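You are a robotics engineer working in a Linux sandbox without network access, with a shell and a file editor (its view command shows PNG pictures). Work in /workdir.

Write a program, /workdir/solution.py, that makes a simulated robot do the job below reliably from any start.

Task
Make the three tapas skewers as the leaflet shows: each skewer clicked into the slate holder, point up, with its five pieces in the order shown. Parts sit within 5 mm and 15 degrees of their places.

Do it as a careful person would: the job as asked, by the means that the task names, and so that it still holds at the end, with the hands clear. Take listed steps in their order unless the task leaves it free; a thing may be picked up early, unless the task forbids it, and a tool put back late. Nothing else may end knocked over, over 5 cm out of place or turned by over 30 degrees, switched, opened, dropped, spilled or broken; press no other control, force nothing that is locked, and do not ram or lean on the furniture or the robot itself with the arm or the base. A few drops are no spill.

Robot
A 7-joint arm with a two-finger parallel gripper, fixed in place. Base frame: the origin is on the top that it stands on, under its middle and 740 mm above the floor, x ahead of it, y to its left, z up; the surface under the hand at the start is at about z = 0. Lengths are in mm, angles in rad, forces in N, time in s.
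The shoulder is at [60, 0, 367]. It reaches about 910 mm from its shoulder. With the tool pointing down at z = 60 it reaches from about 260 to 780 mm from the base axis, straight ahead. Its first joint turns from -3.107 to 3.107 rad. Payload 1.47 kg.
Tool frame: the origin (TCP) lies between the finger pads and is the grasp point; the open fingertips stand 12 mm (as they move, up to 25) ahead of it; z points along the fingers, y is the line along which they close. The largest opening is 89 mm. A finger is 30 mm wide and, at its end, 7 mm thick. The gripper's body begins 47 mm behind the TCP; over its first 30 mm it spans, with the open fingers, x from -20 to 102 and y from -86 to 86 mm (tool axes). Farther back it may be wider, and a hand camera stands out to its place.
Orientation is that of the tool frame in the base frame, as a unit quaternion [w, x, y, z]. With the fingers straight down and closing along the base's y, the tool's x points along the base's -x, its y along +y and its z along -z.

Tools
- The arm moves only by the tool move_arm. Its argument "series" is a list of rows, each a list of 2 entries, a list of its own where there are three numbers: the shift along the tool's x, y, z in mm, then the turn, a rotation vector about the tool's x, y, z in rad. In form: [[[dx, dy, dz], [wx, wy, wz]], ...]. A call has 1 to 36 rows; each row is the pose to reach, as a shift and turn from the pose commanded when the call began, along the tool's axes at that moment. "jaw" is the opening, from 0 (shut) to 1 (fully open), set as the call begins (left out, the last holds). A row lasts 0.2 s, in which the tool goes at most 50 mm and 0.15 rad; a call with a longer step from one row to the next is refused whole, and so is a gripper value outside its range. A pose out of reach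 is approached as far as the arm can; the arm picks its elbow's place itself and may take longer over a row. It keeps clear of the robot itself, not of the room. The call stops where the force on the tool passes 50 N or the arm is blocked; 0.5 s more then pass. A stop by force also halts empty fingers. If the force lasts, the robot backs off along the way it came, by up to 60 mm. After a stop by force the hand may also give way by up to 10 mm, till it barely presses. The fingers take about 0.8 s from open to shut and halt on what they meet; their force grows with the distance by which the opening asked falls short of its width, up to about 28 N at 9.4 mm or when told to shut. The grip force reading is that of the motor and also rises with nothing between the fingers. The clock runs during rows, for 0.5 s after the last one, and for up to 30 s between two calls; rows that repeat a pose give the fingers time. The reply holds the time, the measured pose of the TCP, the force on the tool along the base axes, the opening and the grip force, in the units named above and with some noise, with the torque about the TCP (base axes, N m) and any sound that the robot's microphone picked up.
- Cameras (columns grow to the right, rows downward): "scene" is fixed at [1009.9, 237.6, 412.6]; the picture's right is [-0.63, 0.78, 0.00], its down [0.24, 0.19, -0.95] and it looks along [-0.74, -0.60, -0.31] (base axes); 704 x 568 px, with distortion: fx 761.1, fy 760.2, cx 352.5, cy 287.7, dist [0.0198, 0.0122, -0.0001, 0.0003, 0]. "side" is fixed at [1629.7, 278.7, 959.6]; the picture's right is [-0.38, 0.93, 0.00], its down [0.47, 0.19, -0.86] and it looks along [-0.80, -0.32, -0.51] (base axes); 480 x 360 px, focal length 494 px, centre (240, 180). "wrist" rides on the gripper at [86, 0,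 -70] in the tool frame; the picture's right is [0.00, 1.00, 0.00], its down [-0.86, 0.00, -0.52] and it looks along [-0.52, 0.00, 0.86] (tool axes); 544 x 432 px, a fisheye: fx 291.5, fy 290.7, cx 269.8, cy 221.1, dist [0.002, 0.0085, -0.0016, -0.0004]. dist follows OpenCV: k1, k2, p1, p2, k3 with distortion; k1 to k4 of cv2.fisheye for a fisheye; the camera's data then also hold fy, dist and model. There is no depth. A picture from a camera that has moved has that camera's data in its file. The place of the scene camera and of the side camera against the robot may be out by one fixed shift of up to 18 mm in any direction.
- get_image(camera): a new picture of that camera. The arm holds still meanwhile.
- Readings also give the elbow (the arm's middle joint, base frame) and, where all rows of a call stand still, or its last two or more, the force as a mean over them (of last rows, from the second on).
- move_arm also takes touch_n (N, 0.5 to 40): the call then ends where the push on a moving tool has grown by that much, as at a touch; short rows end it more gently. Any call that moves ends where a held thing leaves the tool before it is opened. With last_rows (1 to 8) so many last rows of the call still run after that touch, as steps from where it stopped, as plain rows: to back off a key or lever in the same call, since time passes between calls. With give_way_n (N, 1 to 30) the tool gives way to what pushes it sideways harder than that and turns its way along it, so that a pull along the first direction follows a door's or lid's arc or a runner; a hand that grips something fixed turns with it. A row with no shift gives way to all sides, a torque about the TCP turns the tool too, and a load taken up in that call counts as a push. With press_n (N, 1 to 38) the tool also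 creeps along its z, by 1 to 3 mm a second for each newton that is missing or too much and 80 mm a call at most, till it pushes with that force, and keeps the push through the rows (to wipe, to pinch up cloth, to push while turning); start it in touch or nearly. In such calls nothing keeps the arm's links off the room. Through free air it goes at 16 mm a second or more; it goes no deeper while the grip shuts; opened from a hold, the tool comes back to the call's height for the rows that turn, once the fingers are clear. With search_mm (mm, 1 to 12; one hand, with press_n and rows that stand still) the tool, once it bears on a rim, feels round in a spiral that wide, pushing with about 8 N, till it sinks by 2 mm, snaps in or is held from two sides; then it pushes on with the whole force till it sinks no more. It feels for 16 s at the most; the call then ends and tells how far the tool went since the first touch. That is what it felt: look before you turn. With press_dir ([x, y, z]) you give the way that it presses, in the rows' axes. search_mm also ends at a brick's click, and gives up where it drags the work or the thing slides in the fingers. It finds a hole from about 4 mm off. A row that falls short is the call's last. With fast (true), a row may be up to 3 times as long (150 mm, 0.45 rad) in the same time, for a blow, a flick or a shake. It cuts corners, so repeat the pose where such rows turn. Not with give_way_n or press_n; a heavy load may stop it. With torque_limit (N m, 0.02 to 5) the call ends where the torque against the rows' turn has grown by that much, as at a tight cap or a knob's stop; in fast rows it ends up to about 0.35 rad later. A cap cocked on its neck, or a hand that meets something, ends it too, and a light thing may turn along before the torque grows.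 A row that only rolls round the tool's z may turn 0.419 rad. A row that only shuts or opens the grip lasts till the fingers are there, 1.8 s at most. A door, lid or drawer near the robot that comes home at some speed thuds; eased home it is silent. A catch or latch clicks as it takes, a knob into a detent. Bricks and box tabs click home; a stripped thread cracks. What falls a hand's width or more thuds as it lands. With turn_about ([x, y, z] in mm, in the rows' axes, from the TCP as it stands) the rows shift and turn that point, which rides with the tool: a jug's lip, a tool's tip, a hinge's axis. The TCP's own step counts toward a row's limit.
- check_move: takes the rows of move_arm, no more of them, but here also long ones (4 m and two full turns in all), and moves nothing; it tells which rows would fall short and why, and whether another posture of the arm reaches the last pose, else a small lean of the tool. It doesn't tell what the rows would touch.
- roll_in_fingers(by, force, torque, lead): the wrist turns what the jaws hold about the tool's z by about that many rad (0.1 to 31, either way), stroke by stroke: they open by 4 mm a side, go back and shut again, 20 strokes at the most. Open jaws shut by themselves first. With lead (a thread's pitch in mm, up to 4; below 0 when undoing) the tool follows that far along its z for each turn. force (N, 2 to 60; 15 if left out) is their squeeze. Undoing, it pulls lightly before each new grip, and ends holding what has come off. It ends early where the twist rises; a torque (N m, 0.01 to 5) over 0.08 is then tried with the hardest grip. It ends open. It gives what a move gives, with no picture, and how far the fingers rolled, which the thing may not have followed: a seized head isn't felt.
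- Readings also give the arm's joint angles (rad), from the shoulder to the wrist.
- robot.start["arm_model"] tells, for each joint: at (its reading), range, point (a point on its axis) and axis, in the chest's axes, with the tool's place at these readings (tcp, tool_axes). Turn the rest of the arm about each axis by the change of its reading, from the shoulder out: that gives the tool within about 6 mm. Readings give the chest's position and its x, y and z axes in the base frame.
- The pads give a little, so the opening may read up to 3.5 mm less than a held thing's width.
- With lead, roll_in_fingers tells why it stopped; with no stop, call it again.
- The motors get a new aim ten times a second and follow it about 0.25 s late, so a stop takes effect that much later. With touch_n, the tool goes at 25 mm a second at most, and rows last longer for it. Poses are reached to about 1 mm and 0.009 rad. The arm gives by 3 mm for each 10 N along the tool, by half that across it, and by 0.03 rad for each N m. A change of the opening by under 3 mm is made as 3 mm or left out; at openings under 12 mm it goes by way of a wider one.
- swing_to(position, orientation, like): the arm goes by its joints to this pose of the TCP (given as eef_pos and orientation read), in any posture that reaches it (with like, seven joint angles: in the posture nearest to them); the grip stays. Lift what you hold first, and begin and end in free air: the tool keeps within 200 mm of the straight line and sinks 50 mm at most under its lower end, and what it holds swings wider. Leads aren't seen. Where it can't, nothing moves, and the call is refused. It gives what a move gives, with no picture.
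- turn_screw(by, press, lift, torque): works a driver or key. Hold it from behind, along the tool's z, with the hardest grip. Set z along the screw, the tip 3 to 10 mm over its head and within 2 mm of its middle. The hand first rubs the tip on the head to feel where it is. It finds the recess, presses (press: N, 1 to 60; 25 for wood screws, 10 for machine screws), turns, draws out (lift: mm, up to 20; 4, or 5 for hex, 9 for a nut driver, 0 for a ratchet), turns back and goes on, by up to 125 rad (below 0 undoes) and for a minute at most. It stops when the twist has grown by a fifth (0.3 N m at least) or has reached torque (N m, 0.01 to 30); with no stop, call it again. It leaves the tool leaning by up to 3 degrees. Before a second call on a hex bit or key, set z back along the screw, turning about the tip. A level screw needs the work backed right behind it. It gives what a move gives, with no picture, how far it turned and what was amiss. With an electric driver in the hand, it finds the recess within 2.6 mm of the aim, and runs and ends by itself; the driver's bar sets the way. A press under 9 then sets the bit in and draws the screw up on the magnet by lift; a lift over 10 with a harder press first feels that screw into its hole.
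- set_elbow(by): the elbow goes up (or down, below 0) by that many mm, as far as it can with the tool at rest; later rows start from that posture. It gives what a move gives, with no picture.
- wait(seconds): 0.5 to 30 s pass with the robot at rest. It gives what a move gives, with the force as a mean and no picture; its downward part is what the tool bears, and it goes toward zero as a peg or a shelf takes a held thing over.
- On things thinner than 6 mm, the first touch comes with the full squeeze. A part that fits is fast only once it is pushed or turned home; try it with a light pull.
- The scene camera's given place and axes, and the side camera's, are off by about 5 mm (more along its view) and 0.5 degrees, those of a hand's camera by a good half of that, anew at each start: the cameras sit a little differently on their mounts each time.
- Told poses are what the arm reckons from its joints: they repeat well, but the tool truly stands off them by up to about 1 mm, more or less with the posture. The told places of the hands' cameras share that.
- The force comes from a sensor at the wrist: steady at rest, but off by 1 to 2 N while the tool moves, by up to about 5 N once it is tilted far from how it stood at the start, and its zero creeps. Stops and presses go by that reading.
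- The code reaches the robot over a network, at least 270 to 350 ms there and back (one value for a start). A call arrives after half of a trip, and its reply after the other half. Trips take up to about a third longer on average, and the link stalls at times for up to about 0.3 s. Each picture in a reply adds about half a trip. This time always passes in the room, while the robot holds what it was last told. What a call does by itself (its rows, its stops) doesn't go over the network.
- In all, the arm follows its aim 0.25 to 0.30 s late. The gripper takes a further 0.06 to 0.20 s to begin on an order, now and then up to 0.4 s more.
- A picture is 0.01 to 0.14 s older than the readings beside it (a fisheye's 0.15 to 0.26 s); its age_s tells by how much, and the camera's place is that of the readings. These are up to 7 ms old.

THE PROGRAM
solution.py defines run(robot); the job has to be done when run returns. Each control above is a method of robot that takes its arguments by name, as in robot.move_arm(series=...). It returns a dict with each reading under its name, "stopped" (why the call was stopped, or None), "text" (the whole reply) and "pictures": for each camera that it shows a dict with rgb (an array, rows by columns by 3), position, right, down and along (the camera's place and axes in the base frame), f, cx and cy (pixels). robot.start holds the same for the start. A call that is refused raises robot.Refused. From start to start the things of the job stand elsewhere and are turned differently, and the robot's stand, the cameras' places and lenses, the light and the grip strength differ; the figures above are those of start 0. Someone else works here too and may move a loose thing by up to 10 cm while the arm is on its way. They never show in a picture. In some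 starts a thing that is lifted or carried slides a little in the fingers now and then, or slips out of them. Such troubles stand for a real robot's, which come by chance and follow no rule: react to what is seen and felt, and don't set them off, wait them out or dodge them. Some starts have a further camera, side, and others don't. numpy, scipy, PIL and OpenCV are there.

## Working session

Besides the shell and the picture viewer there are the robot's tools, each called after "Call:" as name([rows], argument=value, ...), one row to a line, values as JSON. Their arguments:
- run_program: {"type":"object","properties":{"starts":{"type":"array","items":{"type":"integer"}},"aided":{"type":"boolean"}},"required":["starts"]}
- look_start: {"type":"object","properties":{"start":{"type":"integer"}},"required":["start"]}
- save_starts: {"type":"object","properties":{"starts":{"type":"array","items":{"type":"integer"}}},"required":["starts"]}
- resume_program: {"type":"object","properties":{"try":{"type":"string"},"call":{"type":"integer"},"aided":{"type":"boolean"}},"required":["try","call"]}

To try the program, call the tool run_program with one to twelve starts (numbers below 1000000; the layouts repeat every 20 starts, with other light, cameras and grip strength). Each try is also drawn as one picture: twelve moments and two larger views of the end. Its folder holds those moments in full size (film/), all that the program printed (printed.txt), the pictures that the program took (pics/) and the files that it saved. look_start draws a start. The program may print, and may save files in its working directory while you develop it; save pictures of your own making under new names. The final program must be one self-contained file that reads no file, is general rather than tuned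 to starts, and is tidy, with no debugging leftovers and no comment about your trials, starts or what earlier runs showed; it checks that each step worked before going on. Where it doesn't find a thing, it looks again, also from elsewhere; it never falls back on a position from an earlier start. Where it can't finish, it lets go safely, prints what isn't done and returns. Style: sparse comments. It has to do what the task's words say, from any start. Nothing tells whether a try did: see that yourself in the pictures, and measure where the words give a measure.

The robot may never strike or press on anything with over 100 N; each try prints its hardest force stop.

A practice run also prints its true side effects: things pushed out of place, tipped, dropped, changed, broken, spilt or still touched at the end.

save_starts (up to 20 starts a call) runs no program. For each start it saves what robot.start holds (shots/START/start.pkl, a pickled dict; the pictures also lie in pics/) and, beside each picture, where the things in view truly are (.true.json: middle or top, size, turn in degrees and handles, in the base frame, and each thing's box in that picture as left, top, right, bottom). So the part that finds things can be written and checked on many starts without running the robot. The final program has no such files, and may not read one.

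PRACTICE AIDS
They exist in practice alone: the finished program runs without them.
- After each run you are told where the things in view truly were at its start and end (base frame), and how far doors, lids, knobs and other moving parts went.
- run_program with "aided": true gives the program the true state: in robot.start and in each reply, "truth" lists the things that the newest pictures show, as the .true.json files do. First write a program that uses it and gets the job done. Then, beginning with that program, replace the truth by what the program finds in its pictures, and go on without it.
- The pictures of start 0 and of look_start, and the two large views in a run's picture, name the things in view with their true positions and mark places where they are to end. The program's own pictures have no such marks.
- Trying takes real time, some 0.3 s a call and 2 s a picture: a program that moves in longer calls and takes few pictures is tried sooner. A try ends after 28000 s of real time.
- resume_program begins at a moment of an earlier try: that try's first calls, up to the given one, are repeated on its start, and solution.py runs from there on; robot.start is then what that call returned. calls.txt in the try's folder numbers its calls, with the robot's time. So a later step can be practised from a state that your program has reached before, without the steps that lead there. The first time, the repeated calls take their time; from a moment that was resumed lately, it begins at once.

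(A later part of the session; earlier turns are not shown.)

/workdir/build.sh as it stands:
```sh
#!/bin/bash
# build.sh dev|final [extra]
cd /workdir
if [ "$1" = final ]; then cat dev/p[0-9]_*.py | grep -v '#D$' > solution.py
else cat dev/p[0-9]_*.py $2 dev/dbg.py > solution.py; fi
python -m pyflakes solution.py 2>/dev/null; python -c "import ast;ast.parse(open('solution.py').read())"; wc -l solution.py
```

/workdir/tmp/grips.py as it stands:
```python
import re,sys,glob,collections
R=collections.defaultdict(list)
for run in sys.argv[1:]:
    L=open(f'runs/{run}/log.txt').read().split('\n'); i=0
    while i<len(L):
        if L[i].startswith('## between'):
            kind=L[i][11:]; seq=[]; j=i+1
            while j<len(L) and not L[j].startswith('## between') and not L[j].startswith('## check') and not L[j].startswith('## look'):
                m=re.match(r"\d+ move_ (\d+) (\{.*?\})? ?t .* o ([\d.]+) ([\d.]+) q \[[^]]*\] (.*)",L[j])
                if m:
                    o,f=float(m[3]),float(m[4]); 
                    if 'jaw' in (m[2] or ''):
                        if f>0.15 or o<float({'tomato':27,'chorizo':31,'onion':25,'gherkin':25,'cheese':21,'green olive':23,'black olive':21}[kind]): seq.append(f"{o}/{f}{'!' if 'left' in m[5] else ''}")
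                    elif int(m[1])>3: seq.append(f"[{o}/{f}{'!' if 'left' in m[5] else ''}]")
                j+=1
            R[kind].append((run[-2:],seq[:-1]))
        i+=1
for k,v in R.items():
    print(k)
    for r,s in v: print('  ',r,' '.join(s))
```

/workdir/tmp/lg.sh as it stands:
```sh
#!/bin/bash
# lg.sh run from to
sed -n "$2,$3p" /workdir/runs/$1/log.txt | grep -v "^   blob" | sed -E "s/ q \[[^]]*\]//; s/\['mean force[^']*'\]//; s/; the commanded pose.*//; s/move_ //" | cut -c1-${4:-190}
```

```bash
cd /workdir && ./build.sh final && cmp solution.py tmp/final_v7.py && echo restored; echo == 110; bash tmp/lg.sh 045_start110 170 190 200; echo ...; bash tmp/lg.sh 045_start110 222 252 200
```

```text
1415 solution.py
restored
== 110
100 29 {'touch_n': 2.5} t 208.3 p [244.8, -285.6, 88.3] F [0.0, 0.2, 0.2] o 23.6 8.4  
down [-0.1 -0.2  2.3]
101 2 {'jaw': 0.41} t 210.0 p [244.8, -285.6, 88.3] F [-0.1, 0.3, 0.2] o 36.0 0.1  
102 5  t 211.8 p [245.0, -286.0, 219.3] F [-0.1, 0.2, -0.1] o 36.0 0.1  
## check gherkin 0
103 pic 21 wrist
on skewer [ 0.3 -0.6  0. ] 0 [0.7, 0.62, 0.46, 0.64]
grasp [ -22.7 -244.2   10.7] 20 46 2.5 11.7
## look chorizo
104 16 {'jaw': 0.52} t 217.2 p [-27.2, -246.4, 81.3] F [0.0, 0.0, -0.1] o 46.1 0.0  
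105 pic 22 wrist
seen chorizo [ -23.2 -243.8   10.7] [0.75, 0.72, 0.51, 1.2]
106 2  t 219.3 p [-27.7, -245.7, 66.6] F [0.2, 0.0, 0.2] o 46.1 0.1  
107 7 {'touch_n': 3} t 221.6 p [-27.5, -245.1, 36.2] F [0.2, 0.0, 0.2] o 46.1 0.0  
## between chorizo
108 pic 23 wrist
seen [ -18.9 -244.3   10.7] [-1.01, 0.04, 0.06, 8.95]
MISHAP the chorizo is not between the fingers
109 8  t 224.5 p [-27.8, -246.1, 354.6] F [0.0, 0.3, 0.0] o 46.1 0.1  
110 2 {'jaw': 1.0} t 226.4 p [-27.6, -246.4, 354.8] F [0.1, -0.1, -0.1] o 88.4 0.1  
111 swing 0  t 228.3 p [218.5, -389.7, 357.7] F [0.0, 0.1, 0.2] o 88.4 0.1  
...
skewer? [   3.8 -312.7    0. ] 0.12
world 14 [('green olive', [444.0, -299.0, 18.0]), ('onion', [370.0, -171.0, 15.0]), ('onion', [438.0, -171.0, 15.0]), ('green olive', [508.0, -300.0, 18.0]), ('black olive', [446.0, -234.0, 16.0]), ('
grasp [ -39.8 -325.9   11. ] 0 46 2.5 12.2
## look chorizo
126 18 {'jaw': 0.52} t 266.3 p [-44.8, -326.6, 81.5] F [0.2, -0.3, 0.1] o 45.5 0.2  
127 pic 31 wrist
seen chorizo [ -38.9 -326.4   11. ] [0.76, 0.72, 0.51, 1.18]
128 2  t 268.3 p [-44.0, -326.5, 66.7] F [0.1, 0.0, 0.1] o 45.5 0.1  
129 7 {'touch_n': 3} t 270.6 p [-43.9, -326.6, 36.8] F [0.3, -0.2, 0.1] o 45.5 0.1  
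## between chorizo
130 pic 32 wrist
seen [ -39.7 -326.3   11. ] [0.71, 0.7, 0.48, 1.3]
131 2 {'jaw': 0.31} t 272.7 p [-43.9, -326.5, 36.9] F [0.3, -0.3, 0.3] o 28.4 1.7  
132 2 {'jaw': 0.31} t 274.0 p [-43.9, -326.5, 36.9] F [0.2, -0.2, 0.3] o 28.4 1.7  
133 2 {'jaw': 0.31} t 275.2 p [-43.9, -326.5, 36.9] F [0.2, -0.3, 0.3] o 28.4 1.5  
## hover chorizo 1
134 20  t 280.1 p [174.3, -285.5, 230.7] F [0.1, 0.1, 0.1] o 28.4 1.3  
135 pic 33 wrist
drift [[0.0, -0.3, 0.0], [-0.1, -0.3, 0.0], [0.1, -0.4, 0.0]]
in hand [1.1 0.1 0. ] [0.55, 0.66, 0.59, 2.62]
136 2  t 281.9 p [173.9, -284.7, 226.6] F [0.1, 0.1, -0.1] o 28.4 1.8  
137 29 {'touch_n': 2.5} t 284.7 p [174.3, -285.1, 176.2] F [0.1, 0.0, 0.0] o 28.1 0.9 stopped in row 11: the held thing left the tool
down [ 0.1 -0.  89.4]
138 2 {'jaw': 0.47} t 286.4 p [174.3, -285.0, 175.9] F [0.1, 0.0, 0.2] o 41.9 0.0  ['mean force: [0.06, 0.06, 0.17]', 'heard: thud']
139 3  t 287.8 p [174.1, -285.0, 219.3] F [0.0, 0.3, -0.1] o 41.9 0.0  
## check chorizo 1
140 pic 34 wrist
on skewer [-1.1 -0.6  0. ] 0 [0.66, 0.62, 0.4, 0.84]
grasp [ -91.3 -243.8   11. ] 10 46 2.5 10.2
## look chorizo
141 18 {'jaw': 0.52} t 293.2 p [-96.6, -245.1, 81.1] F [0.4, -0.1, 0.1] o 46.1 0.1  
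```

```bash
cd /workdir && echo == 115; bash tmp/lg.sh 045_start115 165 190 200; echo ...; bash tmp/lg.sh 045_start115 228 250 200; echo ...; bash tmp/lg.sh 045_start115 520 540 200; python tmp/grips.py 045_start110 045_start115 045_start117
```

```text
== 115
99 29 {'touch_n': 2.5} t 212.2 p [395.0, -285.2, 87.7] F [0.1, 0.0, -0.4] o 22.4 8.3  
down [-1.   0.2  2.3]
100 2 {'jaw': 0.4} t 213.7 p [394.9, -285.1, 87.8] F [0.1, 0.2, -0.4] o 35.6 0.0  
101 5  t 215.6 p [394.9, -285.8, 219.4] F [-0.4, 0.1, -0.8] o 36.1 0.0  
## check gherkin 0
102 pic 21 wrist
on skewer [-0.   0.2  0. ] 0 [0.68, 0.59, 0.45, 0.59]
grasp [ 127.1 -245.7   10.4] 50 46 2.5 13.1
## look chorizo
103 13 {'jaw': 0.52} t 220.7 p [123.5, -249.3, 81.0] F [0.2, 0.3, -0.3] o 45.6 0.1  
104 pic 22 wrist
seen chorizo [ 127.6 -245.1   10.4] [0.72, 0.71, 0.42, 1.16]
105 2  t 222.8 p [124.8, -248.9, 66.6] F [0.2, 0.2, -0.2] o 45.6 0.0  
106 7 {'touch_n': 3} t 225.1 p [124.3, -248.9, 36.1] F [0.4, 0.1, -0.4] o 45.6 0.1  
## between chorizo
107 pic 23 wrist
seen [ 126.8 -245.4   10.4] [0.66, 0.68, 0.37, 1.19]
108 2 {'jaw': 0.31} t 227.3 p [124.3, -249.0, 36.1] F [0.3, 0.0, -0.1] o 27.2 3.0  
109 2 {'jaw': 0.31} t 228.6 p [124.3, -249.0, 36.1] F [0.2, 0.1, -0.1] o 27.7 2.6  
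110 2 {'jaw': 0.31} t 229.9 p [124.3, -248.9, 36.1] F [0.3, 0.2, 0.0] o 27.2 2.6  
## hover chorizo 1
111 13  t 233.0 p [324.4, -286.0, 232.1] F [-0.3, -0.1, -0.8] o 27.2 3.0 stopped in row 12: the held thing left the tool
MISHAP stopped in row 12: the held thing left the tool
## aside chorizo [ -24.7 -385.1   10.4] 80 38
112 4  t 235.0 p [324.7, -285.4, 256.7] F [-0.3, 0.1, -0.6] o 27.2 2.4  
113 15  t 239.0 p [-25.5, -390.0, 146.3] F [0.1, 0.2, -0.7] o 27.2 2.7  
...
skewer? [ 391.7 -250.2    0. ] 0.1
skewer? [ 591.7 -300.     0. ] 0.07
world 14 [('green olive', [595.0, -299.0, 17.0]), ('onion', [521.0, -171.0, 14.0]), ('green olive', [659.0, -299.0, 17.0]), ('onion', [589.0, -171.0, 14.0]), ('black olive', [597.0, -234.0, 15.0]), ('
grasp [ -26.5 -383.4   10.3] 80 46 2.5 13.8
## look chorizo
134 21 {'jaw': 0.52} t 299.8 p [-27.1, -388.2, 81.1] F [0.4, 0.4, 0.2] o 45.9 0.0  
135 pic 31 wrist
seen chorizo [ -24.8 -384.1   10.3] [0.69, 0.72, 0.42, 1.45]
136 2  t 301.7 p [-25.7, -389.2, 66.1] F [-0.1, 0.4, -0.5] o 45.9 0.1  
137 7 {'touch_n': 3} t 303.9 p [-25.5, -388.9, 36.0] F [-0.2, 0.0, -0.2] o 45.9 0.1  
## between chorizo
138 pic 32 wrist
seen [ -25.2 -384.7   10.3] [0.64, 0.66, 0.35, 1.23]
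139 2 {'jaw': 0.31} t 306.7 p [-25.6, -388.9, 36.1] F [-0.3, 0.1, -0.2] o 27.7 0.0 stopped in row 2: the held thing left the tool
140 2 {'jaw': 0.31} t 308.0 p [-25.6, -389.0, 36.1] F [-0.2, 0.0, -0.2] o 28.0 0.7  
141 2 {'jaw': 0.31} t 309.3 p [-25.6, -389.0, 36.1] F [-0.3, 0.2, -0.4] o 27.7 0.9  
## hover chorizo 1
142 17  t 313.6 p [325.3, -285.4, 231.1] F [-0.2, 0.0, -0.4] o 28.0 1.0  
143 pic 33 wrist
drift [[-0.3, 0.2, 0.0], [-0.6, -0.1, 0.0], [-0.7, -0.0, 0.0]]
in hand [1.3 0.2 0. ] [0.57, 0.62, 0.6, 2.18]
144 2  t 315.4 p [324.7, -284.8, 225.7] F [-0.2, 0.3, -0.3] o 27.7 1.4  
145 29 {'touch_n': 2.5} t 322.1 p [324.7, -285.4, 87.9] F [0.1, 0.2, -0.5] o 27.7 0.5  
...
grasp [ 310.9 -393.8   13.3] -170 38 2.5 3.9
## look green olive
swinging
301 4  t 616.9 p [254.3, -283.4, 355.3] F [0.2, 0.2, -0.8] o 33.6 0.1  
302 swing 0  t 623.5 p [286.6, -353.6, 357.1] F [-0.1, -0.2, -0.2] o 33.6 0.1  
303 10 {'jaw': 0.43} t 626.5 p [315.9, -393.0, 76.6] F [-0.1, -1.1, 0.0] o 37.5 0.0  
304 pic 75 wrist
seen green olive [ 311.2 -394.3   13.3] [0.53, 0.51, 0.44, 1.15]
305 2  t 628.5 p [316.7, -393.8, 61.8] F [-0.4, -0.8, 0.1] o 37.5 0.0  
306 7 {'touch_n': 3} t 630.8 p [316.3, -393.6, 31.6] F [-0.3, -1.1, 0.0] o 37.5 0.1  
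## between green olive
307 pic 76 wrist
seen [ 311.2 -394.2   13.3] [0.27, 0.42, 0.34, 2.2]
308 2 {'jaw': 0.21} t 632.8 p [316.3, -393.5, 31.7] F [-0.2, -1.0, 0.2] o 19.9 6.1  
309 2 {'jaw': 0.21} t 634.1 p [316.2, -393.5, 31.7] F [-0.1, -1.0, 0.2] o 19.9 6.1  
310 2 {'jaw': 0.21} t 635.4 p [316.2, -393.5, 31.7] F [-0.2, -1.1, 0.2] o 19.9 6.6  
## hover green olive 0
311 36  t 641.3 p [344.8, -340.3, 324.6] F [0.2, -0.5, -0.1] o 17.6 0.1 stopped in row 25: the held thing left the tool
MISHAP stopped in row 25: the held thing left the tool
312 pic 77 wrist
in hand [-14.4   2.1   0. ] [-0.2, 0.26, 0.15, 4.22]
gherkin
   10 23.6/8.7 23.6/8.4 23.6/8.0 [23.6/8.2] [23.6/8.4]
   10 23.6/7.3 23.6/7.7 23.6/7.6 [23.6/7.0] [23.6/7.1]
   15 22.7/10.3 22.7/9.7 22.7/10.0 [22.4/8.0] [22.4/8.3]
   15 23.2/11.9 23.2/10.7 23.2/11.5 [23.2/10.9] [23.2/10.7]
   17 21.9/4.7 21.9/5.3 21.9/5.3 [21.9/5.9] [21.9/5.3]
   17 22.4/5.5 22.4/5.5 22.4/5.5 [22.4/5.1] [22.4/5.2]
chorizo
   10 [46.1/0.1] [88.4/0.0] [88.4/0.0] [88.4/0.1] [88.4/0.0] [88.4/0.1] [88.4/0.1]
   10 28.4/1.7 28.4/1.7 28.4/1.5 [28.4/1.3]
   10 28.1/1.6 28.1/1.6 28.1/0.9 [28.1/1.6] [28.1/1.5]
   15 27.2/3.0 27.7/2.6 27.2/2.6 [27.2/3.0!] [27.2/2.4] [27.2/2.7] [27.2/2.1] [27.2/2.4] [42.0/0.1] [88.5/0.1] [88.5/0.1] [88.5/0.1] [88.5/0.1] [88.5/0.1] [88.5/0.1]
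   15 27.7/0.0! 28.0/0.7 27.7/0.9 [28.0/1.0] [27.7/0.5]
   15 28.3/1.3 28.3/1.3 28.3/1.2 [28.3/1.3] [28.0/1.1]
   17 28.1/1.5 28.1/1.3 28.1/1.5 [28.1/1.1] [28.1/0.9]
   17 27.5/1.1! 27.5/0.8 27.5/0.9 [27.5/0.8] [27.5/1.0]
onion
   10 22.0/4.7 22.0/4.6 22.0/3.8 [22.0/4.9] [22.0/4.3]
   10 23.6/9.3 23.6/9.5 23.6/9.7 [23.6/9.2] [23.6/8.7]
   15 23.5/13.6 23.5/13.3 23.5/13.0 [23.5/13.2] [23.5/13.2]
   15 22.1/6.9 22.1/7.3 22.1/6.7 [22.1/6.9] [22.1/6.6]
   17 23.5/8.3 23.5/8.6 23.5/8.2 [23.5/8.7] [23.5/8.5]
   17 21.9/6.0 21.9/5.9 21.9/5.5 [21.9/5.4] [21.9/5.1]
cheese
   10 20.0/4.6 20.0/4.9 20.0/5.0 [20.0/5.8] [20.0/5.5]
   10 20.0/4.9 20.0/4.8 20.0/4.8 [20.0/4.7] [20.0/4.5] [20.0/4.9]
   15 19.9/7.9 19.9/8.6 19.9/7.5 [19.9/8.1] [19.9/7.7]
   15 19.9/5.6 19.9/5.9 19.9/5.4 [19.9/5.3]
   17 20.0/4.0 20.0/4.4 20.0/4.3 [20.0/4.2] [20.0/4.6]
   17 20.0/3.6 20.0/4.1 20.0/3.8 [20.0/3.4]
tomato
   10 24.5/8.3 24.5/7.7 24.5/8.7 [23.2/6.3] [23.2/6.2]
   10 24.8/8.6 24.8/9.2 24.8/8.8 [24.8/8.8]
   15 23.2/8.5 23.2/8.4 23.2/8.5 [23.2/8.9] [23.2/8.3]
   15 24.9/12.1 24.9/13.3 24.9/12.3 [24.9/12.7]
   17 23.5/4.2 23.5/5.1 23.5/5.1 [23.5/4.4] [23.5/4.9]
   17 24.8/10.1 24.8/9.8 24.8/9.8 [24.8/9.3]
green olive
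   10 20.0/4.4 20.0/4.7 20.0/5.1 [20.0/5.0] [20.0/4.9]
   10 21.2/5.7 21.2/5.8 21.2/5.9 [20.9/5.4] [20.9/4.4]
   10 21.6/6.9 21.6/7.2 21.6/6.3 [21.6/6.8]
   15 19.9/5.0 19.9/4.9 19.9/5.3 [19.9/4.6] [19.9/5.2]
   15 19.9/7.2 19.9/6.3 19.9/6.3 [19.9/6.8] [19.9/6.9]
   15 19.9/6.1 19.9/6.1 19.9/6.6 [17.6/0.1!] [88.8/0.1] [88.8/0.0] [88.8/0.0] [88.8/0.1] [88.8/0.0] [88.8/0.0]
   15 20.7/9.4 20.7/9.0 20.7/8.6 [20.7/9.0]
   17 20.5/4.6 20.5/5.0 20.5/4.2 [20.5/4.1] [20.0/4.5]
   17 20.5/3.5 20.5/3.7 20.5/3.4 [20.5/3.4] [20.5/3.4]
   17 20.0/5.1 20.0/5.3 20.0/5.0 [20.0/5.4] [20.0/4.9]
black olive
   10 19.6/7.4 19.6/7.7 19.6/7.0 [19.6/7.2]
   10 18.4/3.6 18.4/3.5 18.4/3.8 [18.4/3.5] [18.4/4.2]
   15 19.6/10.0 19.6/9.9 19.6/10.5 [19.3/9.6]
   15 18.5/5.8 18.5/5.8 18.5/5.5 [18.5/6.0]
   17 19.7/7.9 19.7/8.1 19.7/7.4 [19.7/7.8]
   17 18.4/4.6 18.4/5.0 18.4/4.8 [18.4/4.4]
```

```bash
cd /workdir && cat tmp/env.py; ls shots | head -30; grep -h "^cal\|^leaflet" runs/045_start11*/log.txt | head; ls tmp/*.py | tr '\n' ' '; head -40 tmp/t16.py; nproc
```

```text
import sys,glob,time,json,pickle,os; sys.path.insert(0,'/workdir/tmp')
for _f in sorted(glob.glob('/workdir/dev/p[0-9]_*.py')): exec(compile(open(_f).read(),_f,'exec'))
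from cam import load
def note(*a):
    if os.environ.get("N"): print(*a)
def tag(*a): pass
np.set_printoptions(precision=2,suppress=True,linewidth=200)
def quatR(q): return Rotation.from_quat(np.roll(q,-1)).as_matrix()
def runviews(run,mount=np.zeros(6),only=None):
    M=pickle.load(open(f'/workdir/runs/{run}/meta.pkl','rb'))
    fs=sorted(f for f in glob.glob(f'/workdir/runs/{run}/pics/*.png') if not os.path.basename(f).startswith('000'))
    fs=fs[len(fs)-len(M):]
    out=[]
    for i,(f,m) in enumerate(zip(fs,M)):
        if m['cam']!='wrist' or (only and not only(i,m)): continue
        v=View(load(f[:-4]),np.array(m['p']),quatR(m['quat']),m['opening'],mount); v.tag=m['tag']; v.truth=m['truth']; v.i=i; v.run=run; out.append(v)
    return out
def startview(s):
    d=pickle.load(open(f'/workdir/shots/{s}/start.pkl','rb'))
    v=View(d['pictures']['wrist'],np.array(d['eef_pos']),quatR(d['orientation']),d['opening'],np.zeros(6))
    v.truth=json.load(open(f'/workdir/shots/{s}/pics/000_wrist.true.json'))['things']; return v
0
1
10
11
12
13
14
15
16
17
18
19
2
3
4
5
6
7
8
9
cal [-1.3 -0.6 -2.6  3.2  0.1 -1.2] [ 174.1 -279.6   32.7] -0.08 [107.4 116.2 102.3]
leaflet [ 172.5 -445.1   -0.1] 0.15348542
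cal [-1.2 -0.  -1.7  3.4  0.3 -1.3] [ 174.1 -279.7   33. ] -0.13 [110.8 119.7 105.2]
leaflet [ 172.6 -445.5   -0.3] 0.14487724
cal [-2.5  3.8 -4.8  3.   1.4 -0.9] [ 325.3 -279.8   32.4] -0.03 [113.6 131.5 125.3]
leaflet [ 324.2 -445.8   -0.1] 0.14583945
cal [-2.9  4.  -5.1  2.8  1.3 -0.9] [ 325.2 -279.9   32.3] -0.01 [118.1 137.1 130.9]
leaflet [ 323.7 -445.9   -0. ] 0.14306934
cal [-3.7  4.6 -5.4  2.7  1.2 -1. ] [ 325.1 -279.9   32.8] 0.0 [109.2 126.5 120.9]
leaflet [ 324.6 -446.1   -0.2] 0.15837185
tmp/a.py tmp/cal.py tmp/cam.py tmp/env.py tmp/final_v7.py tmp/g.py tmp/grips.py tmp/h.py tmp/h2.py tmp/h3.py tmp/k.py tmp/l2.py tmp/l3.py tmp/l4.py tmp/l5.py tmp/lay.py tmp/limbs.py tmp/margins.py tmp/mo.py tmp/mont.py tmp/moves.py tmp/post.py tmp/rect.py tmp/rect2.py tmp/sum.py tmp/t1.py tmp/t10.py tmp/t11.py tmp/t12.py tmp/t13.py tmp/t14.py tmp/t15.py tmp/t16.py tmp/t2.py tmp/t3.py tmp/t4.py tmp/t5.py tmp/t6.py tmp/t7.py tmp/t8.py tmp/t9.py tmp/undef.py exec(open('tmp/t8.py').read().rsplit("\nif __name__",1)[0])
np.set_printoptions(precision=1,suppress=True)
for run in sys.argv[1:]:
    V=[v for v in runviews(run) if v.tag.startswith('survey')]
    for k in range(0,len(V),7):
        S=V[k:k+7]; h=spot_holder(S[0])
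        n=[sum(f(v,d) is not None for v in S for d in h.dots()) for f in (dot_place,dot_near)]
        try: m,h=calibrate(S,h); print(run,n,m*[1e3,1e3,1e3,1,1,1],h.top)
        except Trouble as t: print(run,n,t)
2
```

```bash
cd /workdir && grep -c "" /dev/null; for f in $(ls runs/*/log.txt | tail -60); do grep -H "left the tool" $f | grep -v MISHAP | sed -E 's/ q \[[^]]*\]//; s/; the commanded.*(heard: [a-z ]*)/ \1/; s/; the commanded.*//; s/runs.//; s/.log.txt//; s/ F \[[^]]*\]//; s/move_ //; s/the held thing left the tool//' | cut -c1-150; done | grep -v "'jaw'" | tail -50
```

```text
0
021_start6:115 29 {'touch_n': 2.5} t 227.7 p [273.4, -286.0, 88.7] o 27.6 1.2 stopped in row 29: 
021_start6:263 23 {'touch_n': 2.5} t 504.2 p [202.9, -285.5, 120.3] o 22.8 1.6 stopped in row 23: 
023_start5:183 7  t 340.2 p [155.8, -387.6, 37.2] o 22.8 1.3 stopped in row 4: 
023_start6:250 7  t 471.6 p [8.8, -385.9, 37.6] o 23.2 0.1 stopped in row 1: 
028_start11:441 swing 0  t 953.0 p [196.7, -370.0, 364.9] o 17.2 0.0  heard: thud', 'stopped: the held thing left the tool
029_start31:148 29 {'touch_n': 2.5} t 301.0 p [155.7, -285.4, 87.5] o 28.5 1.3 stopped in row 29: 
029_start31:304 26  t 599.0 p [145.2, -390.8, 152.6] o 21.2 0.0 stopped in row 4: 
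029_start37:100 13  t 206.1 p [324.7, -286.4, 231.4] o 28.0 0.0 stopped in row 12:  heard: thud', 'stopped in row 12: the held thing left the tool
033_start56:112 29 {'touch_n': 2.5} t 226.3 p [223.8, -335.6, 88.9] o 28.3 1.9 stopped in row 29: 
037_start28:118 17  t 227.5 p [126.2, -264.6, 233.9] o 27.5 0.0 stopped in row 10:  heard: thud', 'stopped in row 10: the held thing left the tool
038_start37:278 36  t 533.7 p [361.2, -384.6, 324.4] o 17.8 0.1 stopped in row 12:  heard: thud', 'stopped in row 12: the held thing left the tool
045_start110:137 29 {'touch_n': 2.5} t 284.7 p [174.3, -285.1, 176.2] o 28.1 0.9 stopped in row 11: 
045_start115:111 13  t 233.0 p [324.4, -286.0, 232.1] o 27.2 3.0 stopped in row 12: 
045_start115:311 36  t 641.3 p [344.8, -340.3, 324.6] o 17.6 0.1 stopped in row 25:  heard: thud', 'stopped in row 25: the held thing left the tool
```

```bash
cd /workdir && grep -H "^EXP\|^DENT" runs/*/log.txt | cut -c1-200 | head -40; for v in 1 2 3 4 5 6 7; do grep -h '"chorizo": Shape' tmp/dev_v$v/p1_base.py; done; python tmp/grips.py $(ls runs | grep -E "^0(2[0-9]|3[0-8]|4[0-3])_" | while read r; do [ -f runs/$r/log.txt ] && echo $r; done) | awk '/^chorizo/{f=1;next} /^[a-z]/{f=0} f' | cut -c1-130 | head -90
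```

```text
runs/022_start1/log.txt:EXP green olive [ 545. -300.   18.] 9.0 16.8/14.7 16.3/16.3 16.3/16.7 16.3/16.7 16.8/14.5 16.3/16.6 16.3/16.3 16.3/16.1 16.3/15.8 16.3/16.9 16.3/16.4 16.3/16.1 16.3/16.9 16.3/1
runs/022_start1/log.txt:EXP green olive [ 361. -401.   14.] 3.2 20.7/8.6 21.2/7.6 21.2/7.9 21.2/7.2 20.7/9.5 20.7/9.4 21.2/7.8 21.2/7.5 20.7/9.5 21.2/7.7 20.7/9.6 21.2/7.8 21.2/7.1 21.2/7.7
runs/022_start1/log.txt:EXP green olive [ 609. -300.   18.] 1.8 20.5/1.3! 20.7/0.7 20.5/1.4 20.7/0.8 20.7/1.3 20.5/1.3 20.7/0.8 20.5/1.4 20.7/1.4 20.7/0.4 20.5/2.1 20.7/0.8 20.5/1.5 20.7/1.1
runs/022_start1/log.txt:EXP onion [ 471. -173.   15.] 9.0 23.7/22.1 23.7/27.7 23.7/22.6 23.7/22.3 23.7/21.7 23.7/22.3 23.7/22.1 23.7/28.3 23.7/22.4 23.7/22.2 23.7/22.4 23.7/22.0 23.7/23.1 23.7/27.5
runs/022_start1/log.txt:EXP onion [ 539. -173.   15.] 3.2 22.1/7.3 22.1/8.3 22.1/5.7 22.1/6.0 22.1/5.4 22.1/5.9 22.1/5.8 22.1/5.8 22.1/5.0 22.1/5.7 22.1/6.1 22.1/5.9 22.1/5.9 22.1/5.2
runs/022_start1/log.txt:EXP black olive [ 546. -235.   16.] 9.0 14.0/13.0 14.0/13.1 14.0/12.6 14.0/12.9 14.0/12.7 14.0/13.3 14.0/13.0 14.0/13.1 14.0/12.7 14.0/13.7 14.0/12.8 14.0/12.7 14.0/13.1 14.0/1
runs/022_start1/log.txt:EXP black olive [ 473. -235.   16.] 3.2 18.4/4.6 18.4/5.8 18.4/6.3 17.9/6.8 18.4/6.2 18.4/6.0 18.4/5.9 18.4/5.4 18.4/6.9 18.4/5.8 18.4/5.9 18.4/6.0 17.9/6.3 18.4/5.6
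runs/022_start1/log.txt:EXP tomato [ 119. -319.   17.] 9.0 22.1/16.3 22.1/17.1 22.1/16.2 22.1/17.0 22.1/15.7 22.1/17.2 22.1/16.5 22.1/16.7 22.1/16.2 22.1/16.6 22.1/17.0 22.1/17.1 22.1/17.1 21.6/18.5
runs/022_start1/log.txt:EXP tomato [  11. -380.   17.] 3.2 23.7/4.5 22.8/0.1! 22.8/0.0 22.8/0.1 22.8/0.0 22.8/0.0 22.8/0.1 22.8/0.0 22.8/0.1 23.2/0.1 23.2/0.1 23.2/0.1 23.2/0.0 23.2/0.1
runs/022_start1/log.txt:EXP chorizo [  77. -245.   11.] 4.4 28.1/0.1! 25.5/0.9! 26.0/0.0! 25.5/1.7 26.0/0.8 26.0/1.5 25.5/0.4 26.0/1.6 26.0/0.5 26.5/1.1 25.5/0.7 26.0/0.8 26.0/1.0 26.5/0.2
runs/022_start1/log.txt:EXP chorizo [   9. -245.   11.] 2.8 31.5/2.0! 26.9/2.5 27.1/2.3 27.6/2.0 26.5/3.1 26.5/2.7 26.5/2.8 26.5/2.6 26.9/2.4 26.5/2.8 27.1/2.3 27.6/1.6 32.4/1.8! 27.6/1.0
runs/022_start1/log.txt:EXP gherkin [  11. -315.   13.] 9.0 19.6/16.1 19.6/16.3 19.6/16.0 19.6/16.7 19.6/15.0 19.6/15.6 19.6/15.3 19.6/15.8 19.6/15.4 19.6/16.3 19.6/16.0 18.9/13.4 18.4/14.0 18.4/13.8
runs/022_start1/log.txt:EXP gherkin [ 266. -413.    9.] 3.2 22.1/6.2 22.1/6.3 22.1/5.7 22.1/5.2 22.1/6.0 22.1/5.7 22.1/5.7 22.1/6.7 22.1/6.5 22.1/6.6 22.1/6.7 22.1/6.9 22.1/5.8 22.1/6.1
runs/022_start5/log.txt:EXP green olive [ 545. -299.   18.] 1.8 20.3/2.5 20.7/1.2 20.7/1.5 20.7/1.2 20.7/2.1 20.7/0.8 20.7/1.9 20.7/0.9 20.7/1.9 20.7/1.1 20.7/1.6 20.7/0.7 20.7/2.5 20.7/0.9
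runs/022_start5/log.txt:EXP green olive [ 333. -407.   14.] 5.5 19.6/13.8 19.6/12.5 19.6/12.4 19.6/12.0 19.6/12.8 19.6/13.2 19.6/13.2 19.6/12.4 19.6/12.8 19.6/12.5 19.6/12.4 19.6/13.0 19.6/12.7 19.6/1
runs/022_start5/log.txt:EXP onion [ 471. -173.   15.] 1.8 23.6/5.4 23.6/8.0 23.6/8.0 23.6/8.3 23.6/8.0 23.6/6.9 23.6/7.6 23.6/7.3 23.6/8.0 23.6/7.3 23.6/7.6 23.6/7.9 23.6/7.2 23.6/7.4
runs/022_start5/log.txt:EXP onion [ 539. -173.   15.] 5.5 22.0/16.0 22.0/15.0 22.0/16.0 22.0/15.6 22.0/16.3 22.0/16.3 22.0/15.8 22.0/16.0 22.0/16.1 22.0/16.1 22.0/16.5 22.0/15.9 22.0/15.7 22.0/16.1
runs/022_start5/log.txt:EXP black olive [ 546. -235.   16.] 1.8 18.8/1.6 18.8/2.3 18.8/2.3 18.8/2.8 18.8/2.5 18.8/2.5 18.8/3.0 18.8/2.5 18.8/2.7 18.8/2.4 18.8/2.8 18.8/2.6 18.8/3.1 18.8/2.4
runs/022_start5/log.txt:EXP green olive [ 608. -299.   18.] 3.2 21.3/9.6 21.3/7.3 21.3/9.3 21.3/9.6 21.3/7.5 20.7/9.8 21.3/7.5 21.3/7.8 21.3/7.5 20.7/9.5 21.3/8.0 21.3/7.5 21.3/7.2 21.3/6.7
runs/022_start5/log.txt:EXP black olive [ 473. -235.   16.] 5.5 18.1/14.5 18.1/14.4 18.1/16.2 18.1/15.0 18.1/15.0 18.1/15.1 18.1/15.2 18.1/14.8 18.1/12.8 18.1/14.1 18.1/13.9 18.1/13.5 18.1/13.5 18.1/1
runs/022_start5/log.txt:EXP tomato [ 161. -387.   13.] 1.8 24.9/1.1 24.9/2.0 25.3/0.8 24.9/2.3 25.3/0.9 24.9/1.6 24.9/0.9 24.9/2.7 24.9/0.6 24.9/1.9 24.9/0.5 24.9/1.6 24.9/0.5 25.3/1.1
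runs/022_start5/log.txt:EXP tomato [  10. -381.   17.] 5.5 22.8/11.1 23.2/9.2 23.2/9.3 23.2/8.8 23.2/10.1 23.2/9.6 22.8/9.6 23.2/9.5 22.8/11.1 23.2/9.6 22.8/10.3 23.2/9.2 23.2/10.3 23.2/9.8
runs/022_start5/log.txt:EXP chorizo [  76. -245.   11.] 2.0 27.9/1.2 28.3/1.9 27.9/1.8 28.3/1.1 28.9/1.0 28.3/1.2 28.9/1.1 27.9/0.9 27.9/0.5 28.3/1.3 27.9/1.1 28.3/1.1 28.9/1.5 27.9/0.6
runs/022_start5/log.txt:EXP gherkin [  10. -315.   13.] 1.8 23.9/4.2 23.6/5.6 23.6/6.2 23.6/6.2 23.6/5.6 23.6/5.4 23.6/5.6 23.6/6.2 23.6/5.8 23.6/5.8 23.6/5.9 23.6/6.4 23.6/6.1 23.6/5.9
runs/022_start5/log.txt:EXP chorizo [   9. -246.   11.] 3.6 27.2/2.2 27.2/2.4 27.2/2.7 29.3/1.4! 26.8/0.0! 26.8/0.7 26.4/0.1! 27.2/0.8 26.8/1.5 26.8/1.2 26.4/0.9 26.8/0.6 27.2/1.5 26.4/1.4
runs/022_start5/log.txt:EXP gherkin [ 267. -409.    9.] 5.5 21.7/13.0 21.7/12.7 21.7/12.6 21.7/12.7 21.7/12.9 21.7/12.5 21.7/12.8 21.7/12.7 21.7/12.5 21.7/12.6 21.7/12.8 21.7/12.8 21.7/13.0 21.7/12.4
runs/022_start8/log.txt:EXP green olive [ 545. -301.   17.] 9.0 19.1/15.2 19.1/15.8 19.1/14.8 19.1/16.0 19.1/15.7 19.1/15.2 19.1/15.6 19.1/15.0 19.1/15.2 19.1/15.4 19.1/15.1 19.1/15.2 19.1/15.0 19.1/1
runs/022_start8/log.txt:EXP green olive [ 342. -391.   13.] 3.2 21.2/5.6 21.2/5.3 21.2/6.5 21.2/5.7 21.2/4.9 21.2/5.4 21.2/5.0 21.2/5.2 21.2/4.8 21.2/4.5 21.2/4.8 21.2/5.1 21.2/5.0 21.2/5.0
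runs/022_start8/log.txt:EXP onion [ 471. -173.   14.] 9.0 23.5/25.3 23.5/21.0 23.5/20.8 23.5/25.8 23.5/20.9 23.5/26.1 23.5/21.1 23.5/21.5 23.5/26.1 23.5/20.8 23.5/20.5 23.5/25.2 23.5/20.9 23.5/25.7
runs/022_start8/log.txt:EXP onion [ 539. -173.   14.] 3.2 22.0/3.2 22.0/5.2 22.0/2.7 22.0/3.2 22.0/2.4 22.0/4.9 22.0/2.8 22.0/2.9 22.0/5.6 22.0/3.0 22.0/5.4 22.0/3.1 22.0/4.9 22.0/3.1
runs/022_start8/log.txt:EXP black olive [ 546. -235.   15.] 9.0 17.7/16.0 17.7/15.9 17.7/15.9 17.7/15.9 17.7/15.2 17.7/15.3 17.7/15.3 17.7/16.4 17.7/15.3 17.7/15.4 17.7/15.9 17.7/16.1 17.7/16.9 17.7/1
runs/022_start8/log.txt:EXP black olive [ 473. -235.   15.] 3.2 19.1/4.7 19.1/4.6 19.1/4.8 19.1/4.8 19.1/5.2 19.1/5.0 19.1/5.0 19.1/5.3 18.3/4.2 18.3/4.4 18.3/2.4 18.3/4.9 18.3/5.1 18.3/4.1
runs/022_start8/log.txt:EXP green olive [ 609. -300.   17.] 1.8 21.5/3.0 21.5/2.4 21.5/2.6 21.5/2.3 21.5/2.7 21.5/2.5 21.5/2.1 21.5/2.7 21.5/2.7 21.5/2.2 21.5/1.8 21.5/2.2 21.5/2.5 21.5/2.9
runs/022_start8/log.txt:EXP chorizo [  77. -246.   10.] 4.4 26.4/2.1 26.4/1.5 26.1/1.9 26.4/1.5 26.1/2.1 26.4/1.7 26.1/1.5 31.9/2.2! 26.1/1.5 26.1/1.9 25.2/4.5 26.1/2.4 26.4/1.9 26.1/1.3
runs/022_start8/log.txt:EXP chorizo [   8. -246.   10.] 2.8 28.1/1.9 27.5/2.2 28.1/1.7 27.5/2.0 28.1/1.7 27.5/2.1 29.6/6.7! 27.5/1.9 28.1/2.2 27.5/1.7 28.1/2.1 27.5/2.2 28.1/1.0 27.5/1.5
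runs/022_start8/log.txt:EXP gherkin [  10. -315.   12.] 9.0 23.2/23.1 23.2/22.2 23.2/22.6 22.9/22.4 22.9/22.1 22.9/22.9 22.9/22.7 22.9/23.1 22.9/22.4 22.9/22.3 22.9/22.4 22.9/21.7 22.9/20.4 22.9/20.4
runs/022_start8/log.txt:EXP gherkin [ 249. -411.    8.] 3.2 22.9/3.7 22.3/4.6 22.9/3.2 22.3/4.4 22.9/2.9 22.3/5.2 22.9/2.8 22.3/4.6 22.3/3.0 22.3/4.5 22.3/3.4 22.3/4.6 22.3/3.3 22.3/4.6
runs/022_start8/log.txt:EXP tomato [  10. -380.   16.] 9.0 22.9/15.1 22.9/15.2 22.9/15.2 22.9/14.6 22.9/14.7 22.9/15.0 22.9/15.0 22.9/14.9 22.9/14.6 22.9/15.1 22.9/14.6 22.9/14.9 22.9/15.0 22.9/14.8
runs/023_start1/log.txt:EXP chorizo 9.0 1.6 0:28.1/2.4 3:26.9/1.9 6:28.3/1.4 9:28.3/1.0 12:28.8/0.7 15:28.8/0.9 18:28.8/0.3
runs/023_start1/log.txt:EXP chorizo 9.0 2.0 1:28.1/1.3 4:28.3/0.9 7:28.3/0.1>28.3/0.2 10:28.1/1.9 13:28.1/1.3 16:28.1/0.6 19:28.1/1.2
    "chorizo": Shape(15.0, 12.0, 14.8, 3.4, 24.2, [(0.72, -0.45, -0.75)]),
    "chorizo": Shape(15.0, 12.0, 14.8, 3.4, [28.6, 26.9], [(0.72, -0.45, -0.75)]),
    "chorizo": Shape(15.0, 12.0, 14.8, 3.4, 2.0, 0.3, [(0.72, -0.45, -0.75)]),
    "chorizo": Shape(15.0, 12.0, 14.8, 3.4, 2.0, 0.3, [(0.72, -0.45, -0.75)]),
    "chorizo": Shape(15.0, 12.0, 14.8, 3.4, 2.3, 0.3, [(0.72, -0.45, -0.75)]),
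    "chorizo": Shape(15.0, 12.0, 14.8, 3.4, 2.3, 0.3, [(0.72, -0.45, -0.75)]),
    "chorizo": Shape(15.0, 12.0, 14.8, 3.4, 2.3, 0.3, [(0.72, -0.45, -0.75)]),
   t3 25.9/0.1 29.5/0.0! 27.1/0.5 27.1/0.9
   t9 28.7/0.3 28.7/0.6 27.2/1.0
   t1 28.8/1.2 28.8/1.0 [28.8/1.2] [28.8/0.7] 42.1/0.2
   t1 28.3/1.8 28.3/2.0 [28.3/1.5] [28.3/2.3]
   t2 32.9/0.2 29.2/0.7 29.2/0.9 [29.2/0.6] [29.2/0.5]
   t2 33.1/0.2 28.3/1.0 28.3/0.6 [28.3/1.0] [28.3/1.0]
   t4 28.4/1.1 28.4/1.0 [28.4/1.1] [28.4/1.2]
   t4 28.7/1.2 28.7/1.0 [28.7/1.0] [28.7/1.2]
   t5 28.9/1.6 28.9/0.4
   t5 27.9/1.7 27.9/1.8 [27.9/1.6] [27.9/1.6]
   t5 29.3/0.9 29.3/0.7 [28.9/0.1] [28.9/0.1] [88.7/0.1] [88.7/0.0] [88.7/0.1] [88.7/0.1] [88.7/0.1] [88.7/0.0]
   t5 33.2/0.2 28.9/1.2 28.9/1.3 [28.9/0.7] [28.9/0.9]
   t6 29.3/0.9 29.3/0.9
   t6 27.9/2.1 27.9/1.4 [27.9/1.4] [27.6/1.2!]
   t6 29.3/1.0 29.3/1.3 [28.9/0.2] [28.9/0.1] [88.7/0.1] [88.7/0.0] [88.7/0.1] [88.7/0.1] [88.7/0.0] [88.7/0.0]
   t6 28.3/0.5 28.3/0.3 26.8/1.0 26.8/0.9 [26.8/1.3] [26.8/1.1]
   t8 27.3/1.7 27.3/2.0 [27.3/1.1] [27.3/1.1] 42.0/0.2
   t8 28.4/1.2 28.4/1.2 [28.4/1.3] [28.4/1.5]
   t1 28.1/0.1! 25.5/0.9! 26.0/0.0! 25.5/1.7 26.0/0.8 26.0/1.5 25.5/0.4 26.0/1.6 26.0/0.5 26.5/1.1 25.5/0.7 26.0/0.8 26.0/1.0
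   t1 31.5/2.0! 26.9/2.5 27.1/2.3 27.6/2.0 26.5/3.1 26.5/2.7 26.5/2.8 26.5/2.6 26.9/2.4 26.5/2.8 27.1/2.3 27.6/1.6 32.4/1.8!
   t5 27.9/1.2 28.3/1.9 27.9/1.8 28.3/1.1 28.9/1.0 33.6/0.2 28.3/1.2 28.9/1.1 27.9/0.9 27.9/0.5 28.3/1.3 27.9/1.1 28.3/1.1 28.9/1.
   t5 27.2/2.2 27.2/2.4 27.2/2.7 29.3/1.4! 26.8/0.0! 26.8/0.7 26.4/0.1! 27.2/0.8 26.8/1.5 26.8/1.2 26.4/0.9 26.8/0.6 27.2/1.5
   t8 26.4/2.1 26.4/1.5 26.1/1.9 26.4/1.5 26.1/2.1 26.4/1.7 26.1/1.5 31.9/2.2! 26.1/1.5 26.1/1.9 25.2/4.5 26.1/2.4 26.4/1.9 26.1/1
   t8 28.1/1.9 27.5/2.2 28.1/1.7 27.5/2.0 28.1/1.7 27.5/2.1 43.5/0.2 29.6/6.7! 27.5/1.9 28.1/2.2 27.5/1.7 28.1/2.1 27.5/2.2 28.1/1
   t1 28.1/2.4 [28.1/2.2] 28.1/1.3 [28.1/0.9] 27.6/0.8! [27.6/1.2] 39.6/0.2 [39.6/0.0] 26.9/1.9 [26.9/1.8] 28.3/0.9 [28.3/0.8] [40
   t1 28.3/0.5 [28.3/0.8] 28.1/2.1 [28.1/1.9] 27.6/1.8 [27.6/2.2] [39.6/0.1] 28.8/1.1 [28.8/1.8] 28.1/2.4 [28.1/2.0] [39.6/0.0] 26
   t5 28.3/1.2 [28.3/1.1] 27.6/1.8 [27.6/1.2] 27.2/1.7 [27.2/1.6] [40.1/0.1] 28.9/1.1 [28.9/0.4] 27.9/1.4 [27.9/1.5] [40.1/0.0] 27
   t5 28.3/0.7 [28.3/0.9] 27.9/0.1! [27.9/0.7] 26.8/1.4 [26.8/0.8] [39.5/0.0] 26.8/0.8 [26.8/0.5] 28.3/0.5 [28.3/0.9] [40.1/0.0] 2
   t6 28.3/1.2 [27.9/1.1] 27.6/1.9 [27.6/1.9] 27.9/1.1 [27.9/0.4] [40.1/0.1] 28.3/0.9 [28.3/0.7] 27.6/1.8 [27.6/1.6] [39.5/0.1] 27
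   t6 27.9/2.1 [27.9/1.9] 28.3/0.5 [28.3/1.5] 27.6/1.0 [27.6/0.7] [39.5/0.1] 27.9/0.0! [27.9/0.1] 28.3/1.7 [28.3/1.6] [40.5/0.1] 2
   t5 28.3/1.1 28.3/0.9 [28.3/1.5] [28.3/1.2]
   t5 27.9/1.5 27.9/1.6 [27.9/1.6] [27.9/1.3]
   t6 28.3/0.8 28.3/0.4 26.4/1.7 26.4/1.4 [26.4/1.0] [26.4/1.7]
   t6 27.6/2.3 27.6/2.5 [27.6/2.1] [27.6/1.9] 42.4/0.2
   t3 28.3/1.7 28.3/1.0 [28.3/1.4] [28.3/0.9]
   t3 28.3/0.0! 28.3/0.2 27.1/0.8 27.1/1.6 [27.1/0.8] [27.1/1.1]
   t1 26.5/1.6 26.9/1.7 26.5/2.0 26.9/1.6 26.5/2.0 26.9/1.5 26.0/1.6 26.5/2.4 26.9/1.4 28.1/0.9! 27.1/2.4! 28.8/1.8! 27.1/0.8! 26.
   t1 27.6/2.9 27.6/2.6 27.6/2.5 27.6/2.7 40.5/0.2 27.6/1.9 27.6/2.9 27.6/2.6 27.6/2.3 27.1/2.7 27.1/2.9 27.1/2.8 27.1/2.8 27.1/2.
   t8 27.3/1.3 27.3/2.0 26.7/1.3 25.2/19.7 40.3/0.2 26.7/1.5 27.3/1.1 26.7/1.5 27.3/1.4 27.5/1.1 26.7/1.4 27.3/1.7 26.7/1.0 27.3/0
   t8 27.3/2.3 27.3/2.6 27.3/2.4 28.4/4.6! 27.3/2.0 27.3/2.8 27.3/2.2 27.3/2.4 29.9/4.9! 27.3/1.8 27.3/1.9 27.3/2.4 29.6/7.1! 27.3
   t4 28.4/1.5 28.4/1.6 [28.4/1.5] [28.4/1.7]
   t4 28.4/2.1 28.4/1.7 [28.4/2.1] [28.4/1.6]
   t9 28.1/1.8 28.1/2.0 [28.1/2.0] [28.1/2.2]
   t9 28.4/1.1 28.4/1.2 [28.4/0.5] [28.4/0.9]
   11 28.4/0.9 28.4/0.7 [28.4/0.9] [28.4/1.0]
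   11 28.4/1.5! 28.4/1.5 [28.4/1.6] [28.4/1.6]
   12 28.4/0.6 28.4/0.7 26.4/1.3 26.4/1.6 [26.4/1.8] [26.4/1.0] 42.0/0.2
   12 28.4/1.6! 28.4/1.9 [28.4/1.7] [28.4/1.4]
   31 28.0/0.4 28.0/0.8 27.5/0.3 27.5/0.9 [38.5/0.1] 88.8/0.2 [88.8/0.0] [88.8/0.1] [88.8/0.1] [88.8/0.2] [88.8/0.1] [88.8/0.0]
   31 28.5/0.8 28.5/0.9 [28.5/0.7] [28.5/0.5]
   31 28.5/1.9 28.5/1.9 [28.5/1.6] [28.5/1.3!] 42.0/0.2
   33 28.4/0.7 28.4/1.2 [28.4/0.7] [28.4/0.2]
   33 28.0/1.3 28.0/2.1 [28.0/1.3] [28.0/1.5]
   34 28.5/1.0 28.5/0.9 [28.1/0.1] [88.8/0.0] [88.8/0.0] [88.8/0.0] [88.8/0.0] [88.8/0.1] [88.8/0.1]
   34 28.1/1.6 28.5/0.9 [28.5/0.9] [28.1/2.0] 42.2/0.2
   34 28.9/1.3 28.9/1.1 [28.9/1.3] [28.9/0.8]
   35 30.4/0.0! 28.0/1.7 [28.0/1.8] [28.0/1.3]
   35 28.4/0.5 28.4/0.6 27.2/1.9 27.2/1.6 [27.2/1.9] [27.2/1.6]
   36 28.0/0.2! 28.5/1.3 [28.5/1.2] [28.5/1.2]
   36 28.0/0.0! 28.5/0.1 38.5/0.2 27.2/0.0! 27.2/0.4 [38.5/0.1] [88.8/0.1] [88.8/0.1] [88.8/0.0] [88.8/0.0] [88.8/0.0] [88.8/0.1]
   36 28.0/0.2 28.0/0.1 27.2/0.4 27.2/0.4 [38.5/0.1] [88.8/0.0] [88.8/0.1] [88.8/0.1] [88.8/0.0] [88.8/0.0] [88.8/0.0]
   36 28.0/0.1 28.0/0.0 27.2/1.5 27.2/0.2 [27.2/1.3] [27.2/1.1]
   37 28.3/1.9 28.3/1.4 [28.0/0.0!] 88.9/0.2 [88.9/0.1] [88.9/0.1] [88.9/0.0] [88.9/0.1] [88.9/0.1] [88.9/0.0]
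   37 28.0/0.5! 28.0/0.9 27.3/0.6 27.3/1.2 [27.3/0.9] [27.3/1.0]
   37 28.0/1.3! 28.0/1.2 [28.0/0.5] [28.0/0.9] [28.0/1.1]
   31 46.5/0.2 29.5/2.1! 27.5/2.3 28.5/1.7 28.5/1.3 46.0/0.2 28.5/2.0 28.5/1.6 28.5/1.6 28.5/1.0 28.5/1.5 28.8/1.4 28.0/1.4 28.0/1
   36 46.0/0.2 26.8/1.9 26.8/1.7 28.0/1.2 28.0/0.7 28.5/1.4 28.5/1.2 28.8/1.0 28.8/0.9 28.0/1.0 28.0/1.0 28.5/0.8 28.5/0.6 28.8/0.
   36 28.5/1.6 28.5/1.9 46.0/0.2 29.5/2.6! 28.0/0.0! 27.2/0.8 27.2/0.4 26.8/0.8 26.8/0.7 29.5/0.2 27.2/1.3 27.2/1.6 27.5/1.0 27.2/
   37 28.3/0.8 28.3/0.9 28.3/2.5 28.3/1.0 28.7/0.9 28.7/0.5 28.3/1.6 28.3/1.7 28.0/2.4 28.0/2.1 28.0/1.7 28.0/2.2 28.3/2.5 28.0/1.
   37 28.3/0.8 28.3/1.2 27.3/2.4 26.9/1.4 28.3/0.3 28.3/0.8 28.7/1.1 28.7/0.4 30.4/0.1 26.9/7.3 27.6/0.5! 26.9/1.4 26.9/0.9 27.3/0
   20 28.6/0.9 28.6/0.7 28.6/0.8 [27.9/0.0] [88.7/0.0] [88.7/0.0] [88.7/0.0] [88.7/0.1] [88.7/0.0] [88.7/0.0]
   20 28.6/0.6 28.6/0.7
   20 30.3/0.1! 28.6/1.6 28.6/1.3 [27.9/1.2] [27.9/1.6]
   20 28.9/1.1 28.9/1.3 28.9/1.5 [28.9/1.5] [28.9/1.1] [28.9/1.5] [28.9/1.2]
   27 28.5/1.4 28.5/1.4 28.5/0.8 [28.5/0.4] [28.5/1.0]
   27 27.8/2.5 27.8/2.3 27.8/2.3 [27.8/3.0] [27.8/2.6]
   30 28.1/0.6 28.1/1.3 28.1/1.1 [28.1/1.1] [28.1/0.5]
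   30 27.7/2.1 27.7/1.9 27.7/2.5 [27.7/2.1] [27.7/2.2]
   38 28.0/0.5 28.0/1.1 28.4/0.8 [28.0/1.3] [28.0/1.0]
   38 28.4/1.4! 28.0/1.7 28.0/1.8 [28.0/1.3] [28.0/2.1]
   39 28.1/0.3 28.1/0.2
   39 28.3/0.1! 28.3/0.3 28.3/0.5
   39 28.1/1.2 28.1/0.6 28.1/1.4 [28.1/0.8] [28.1/0.6] [27.6/0.8]
   39 28.1/0.5 28.3/1.0 28.3/1.0 [28.3/0.8] [28.3/1.0]
   56 28.1/0.8 28.1/0.9 28.1/1.3 [28.1/0.7] [28.3/1.9!]
   56 28.9/0.9 28.9/1.3 28.9/1.4 [28.9/1.1] [28.9/0.6]
   21 28.0/0.1! 28.3/0.6
   21 28.0/2.0 28.0/2.4 28.0/1.9 [28.0/1.9] [28.0/2.2]
   21 28.0/1.9 28.0/1.7 28.0/1.1 [28.0/1.6] [28.0/1.7]
   22 26.7/1.3 26.7/1.5 26.7/1.8 [26.7/1.5] [26.7/1.3]
```

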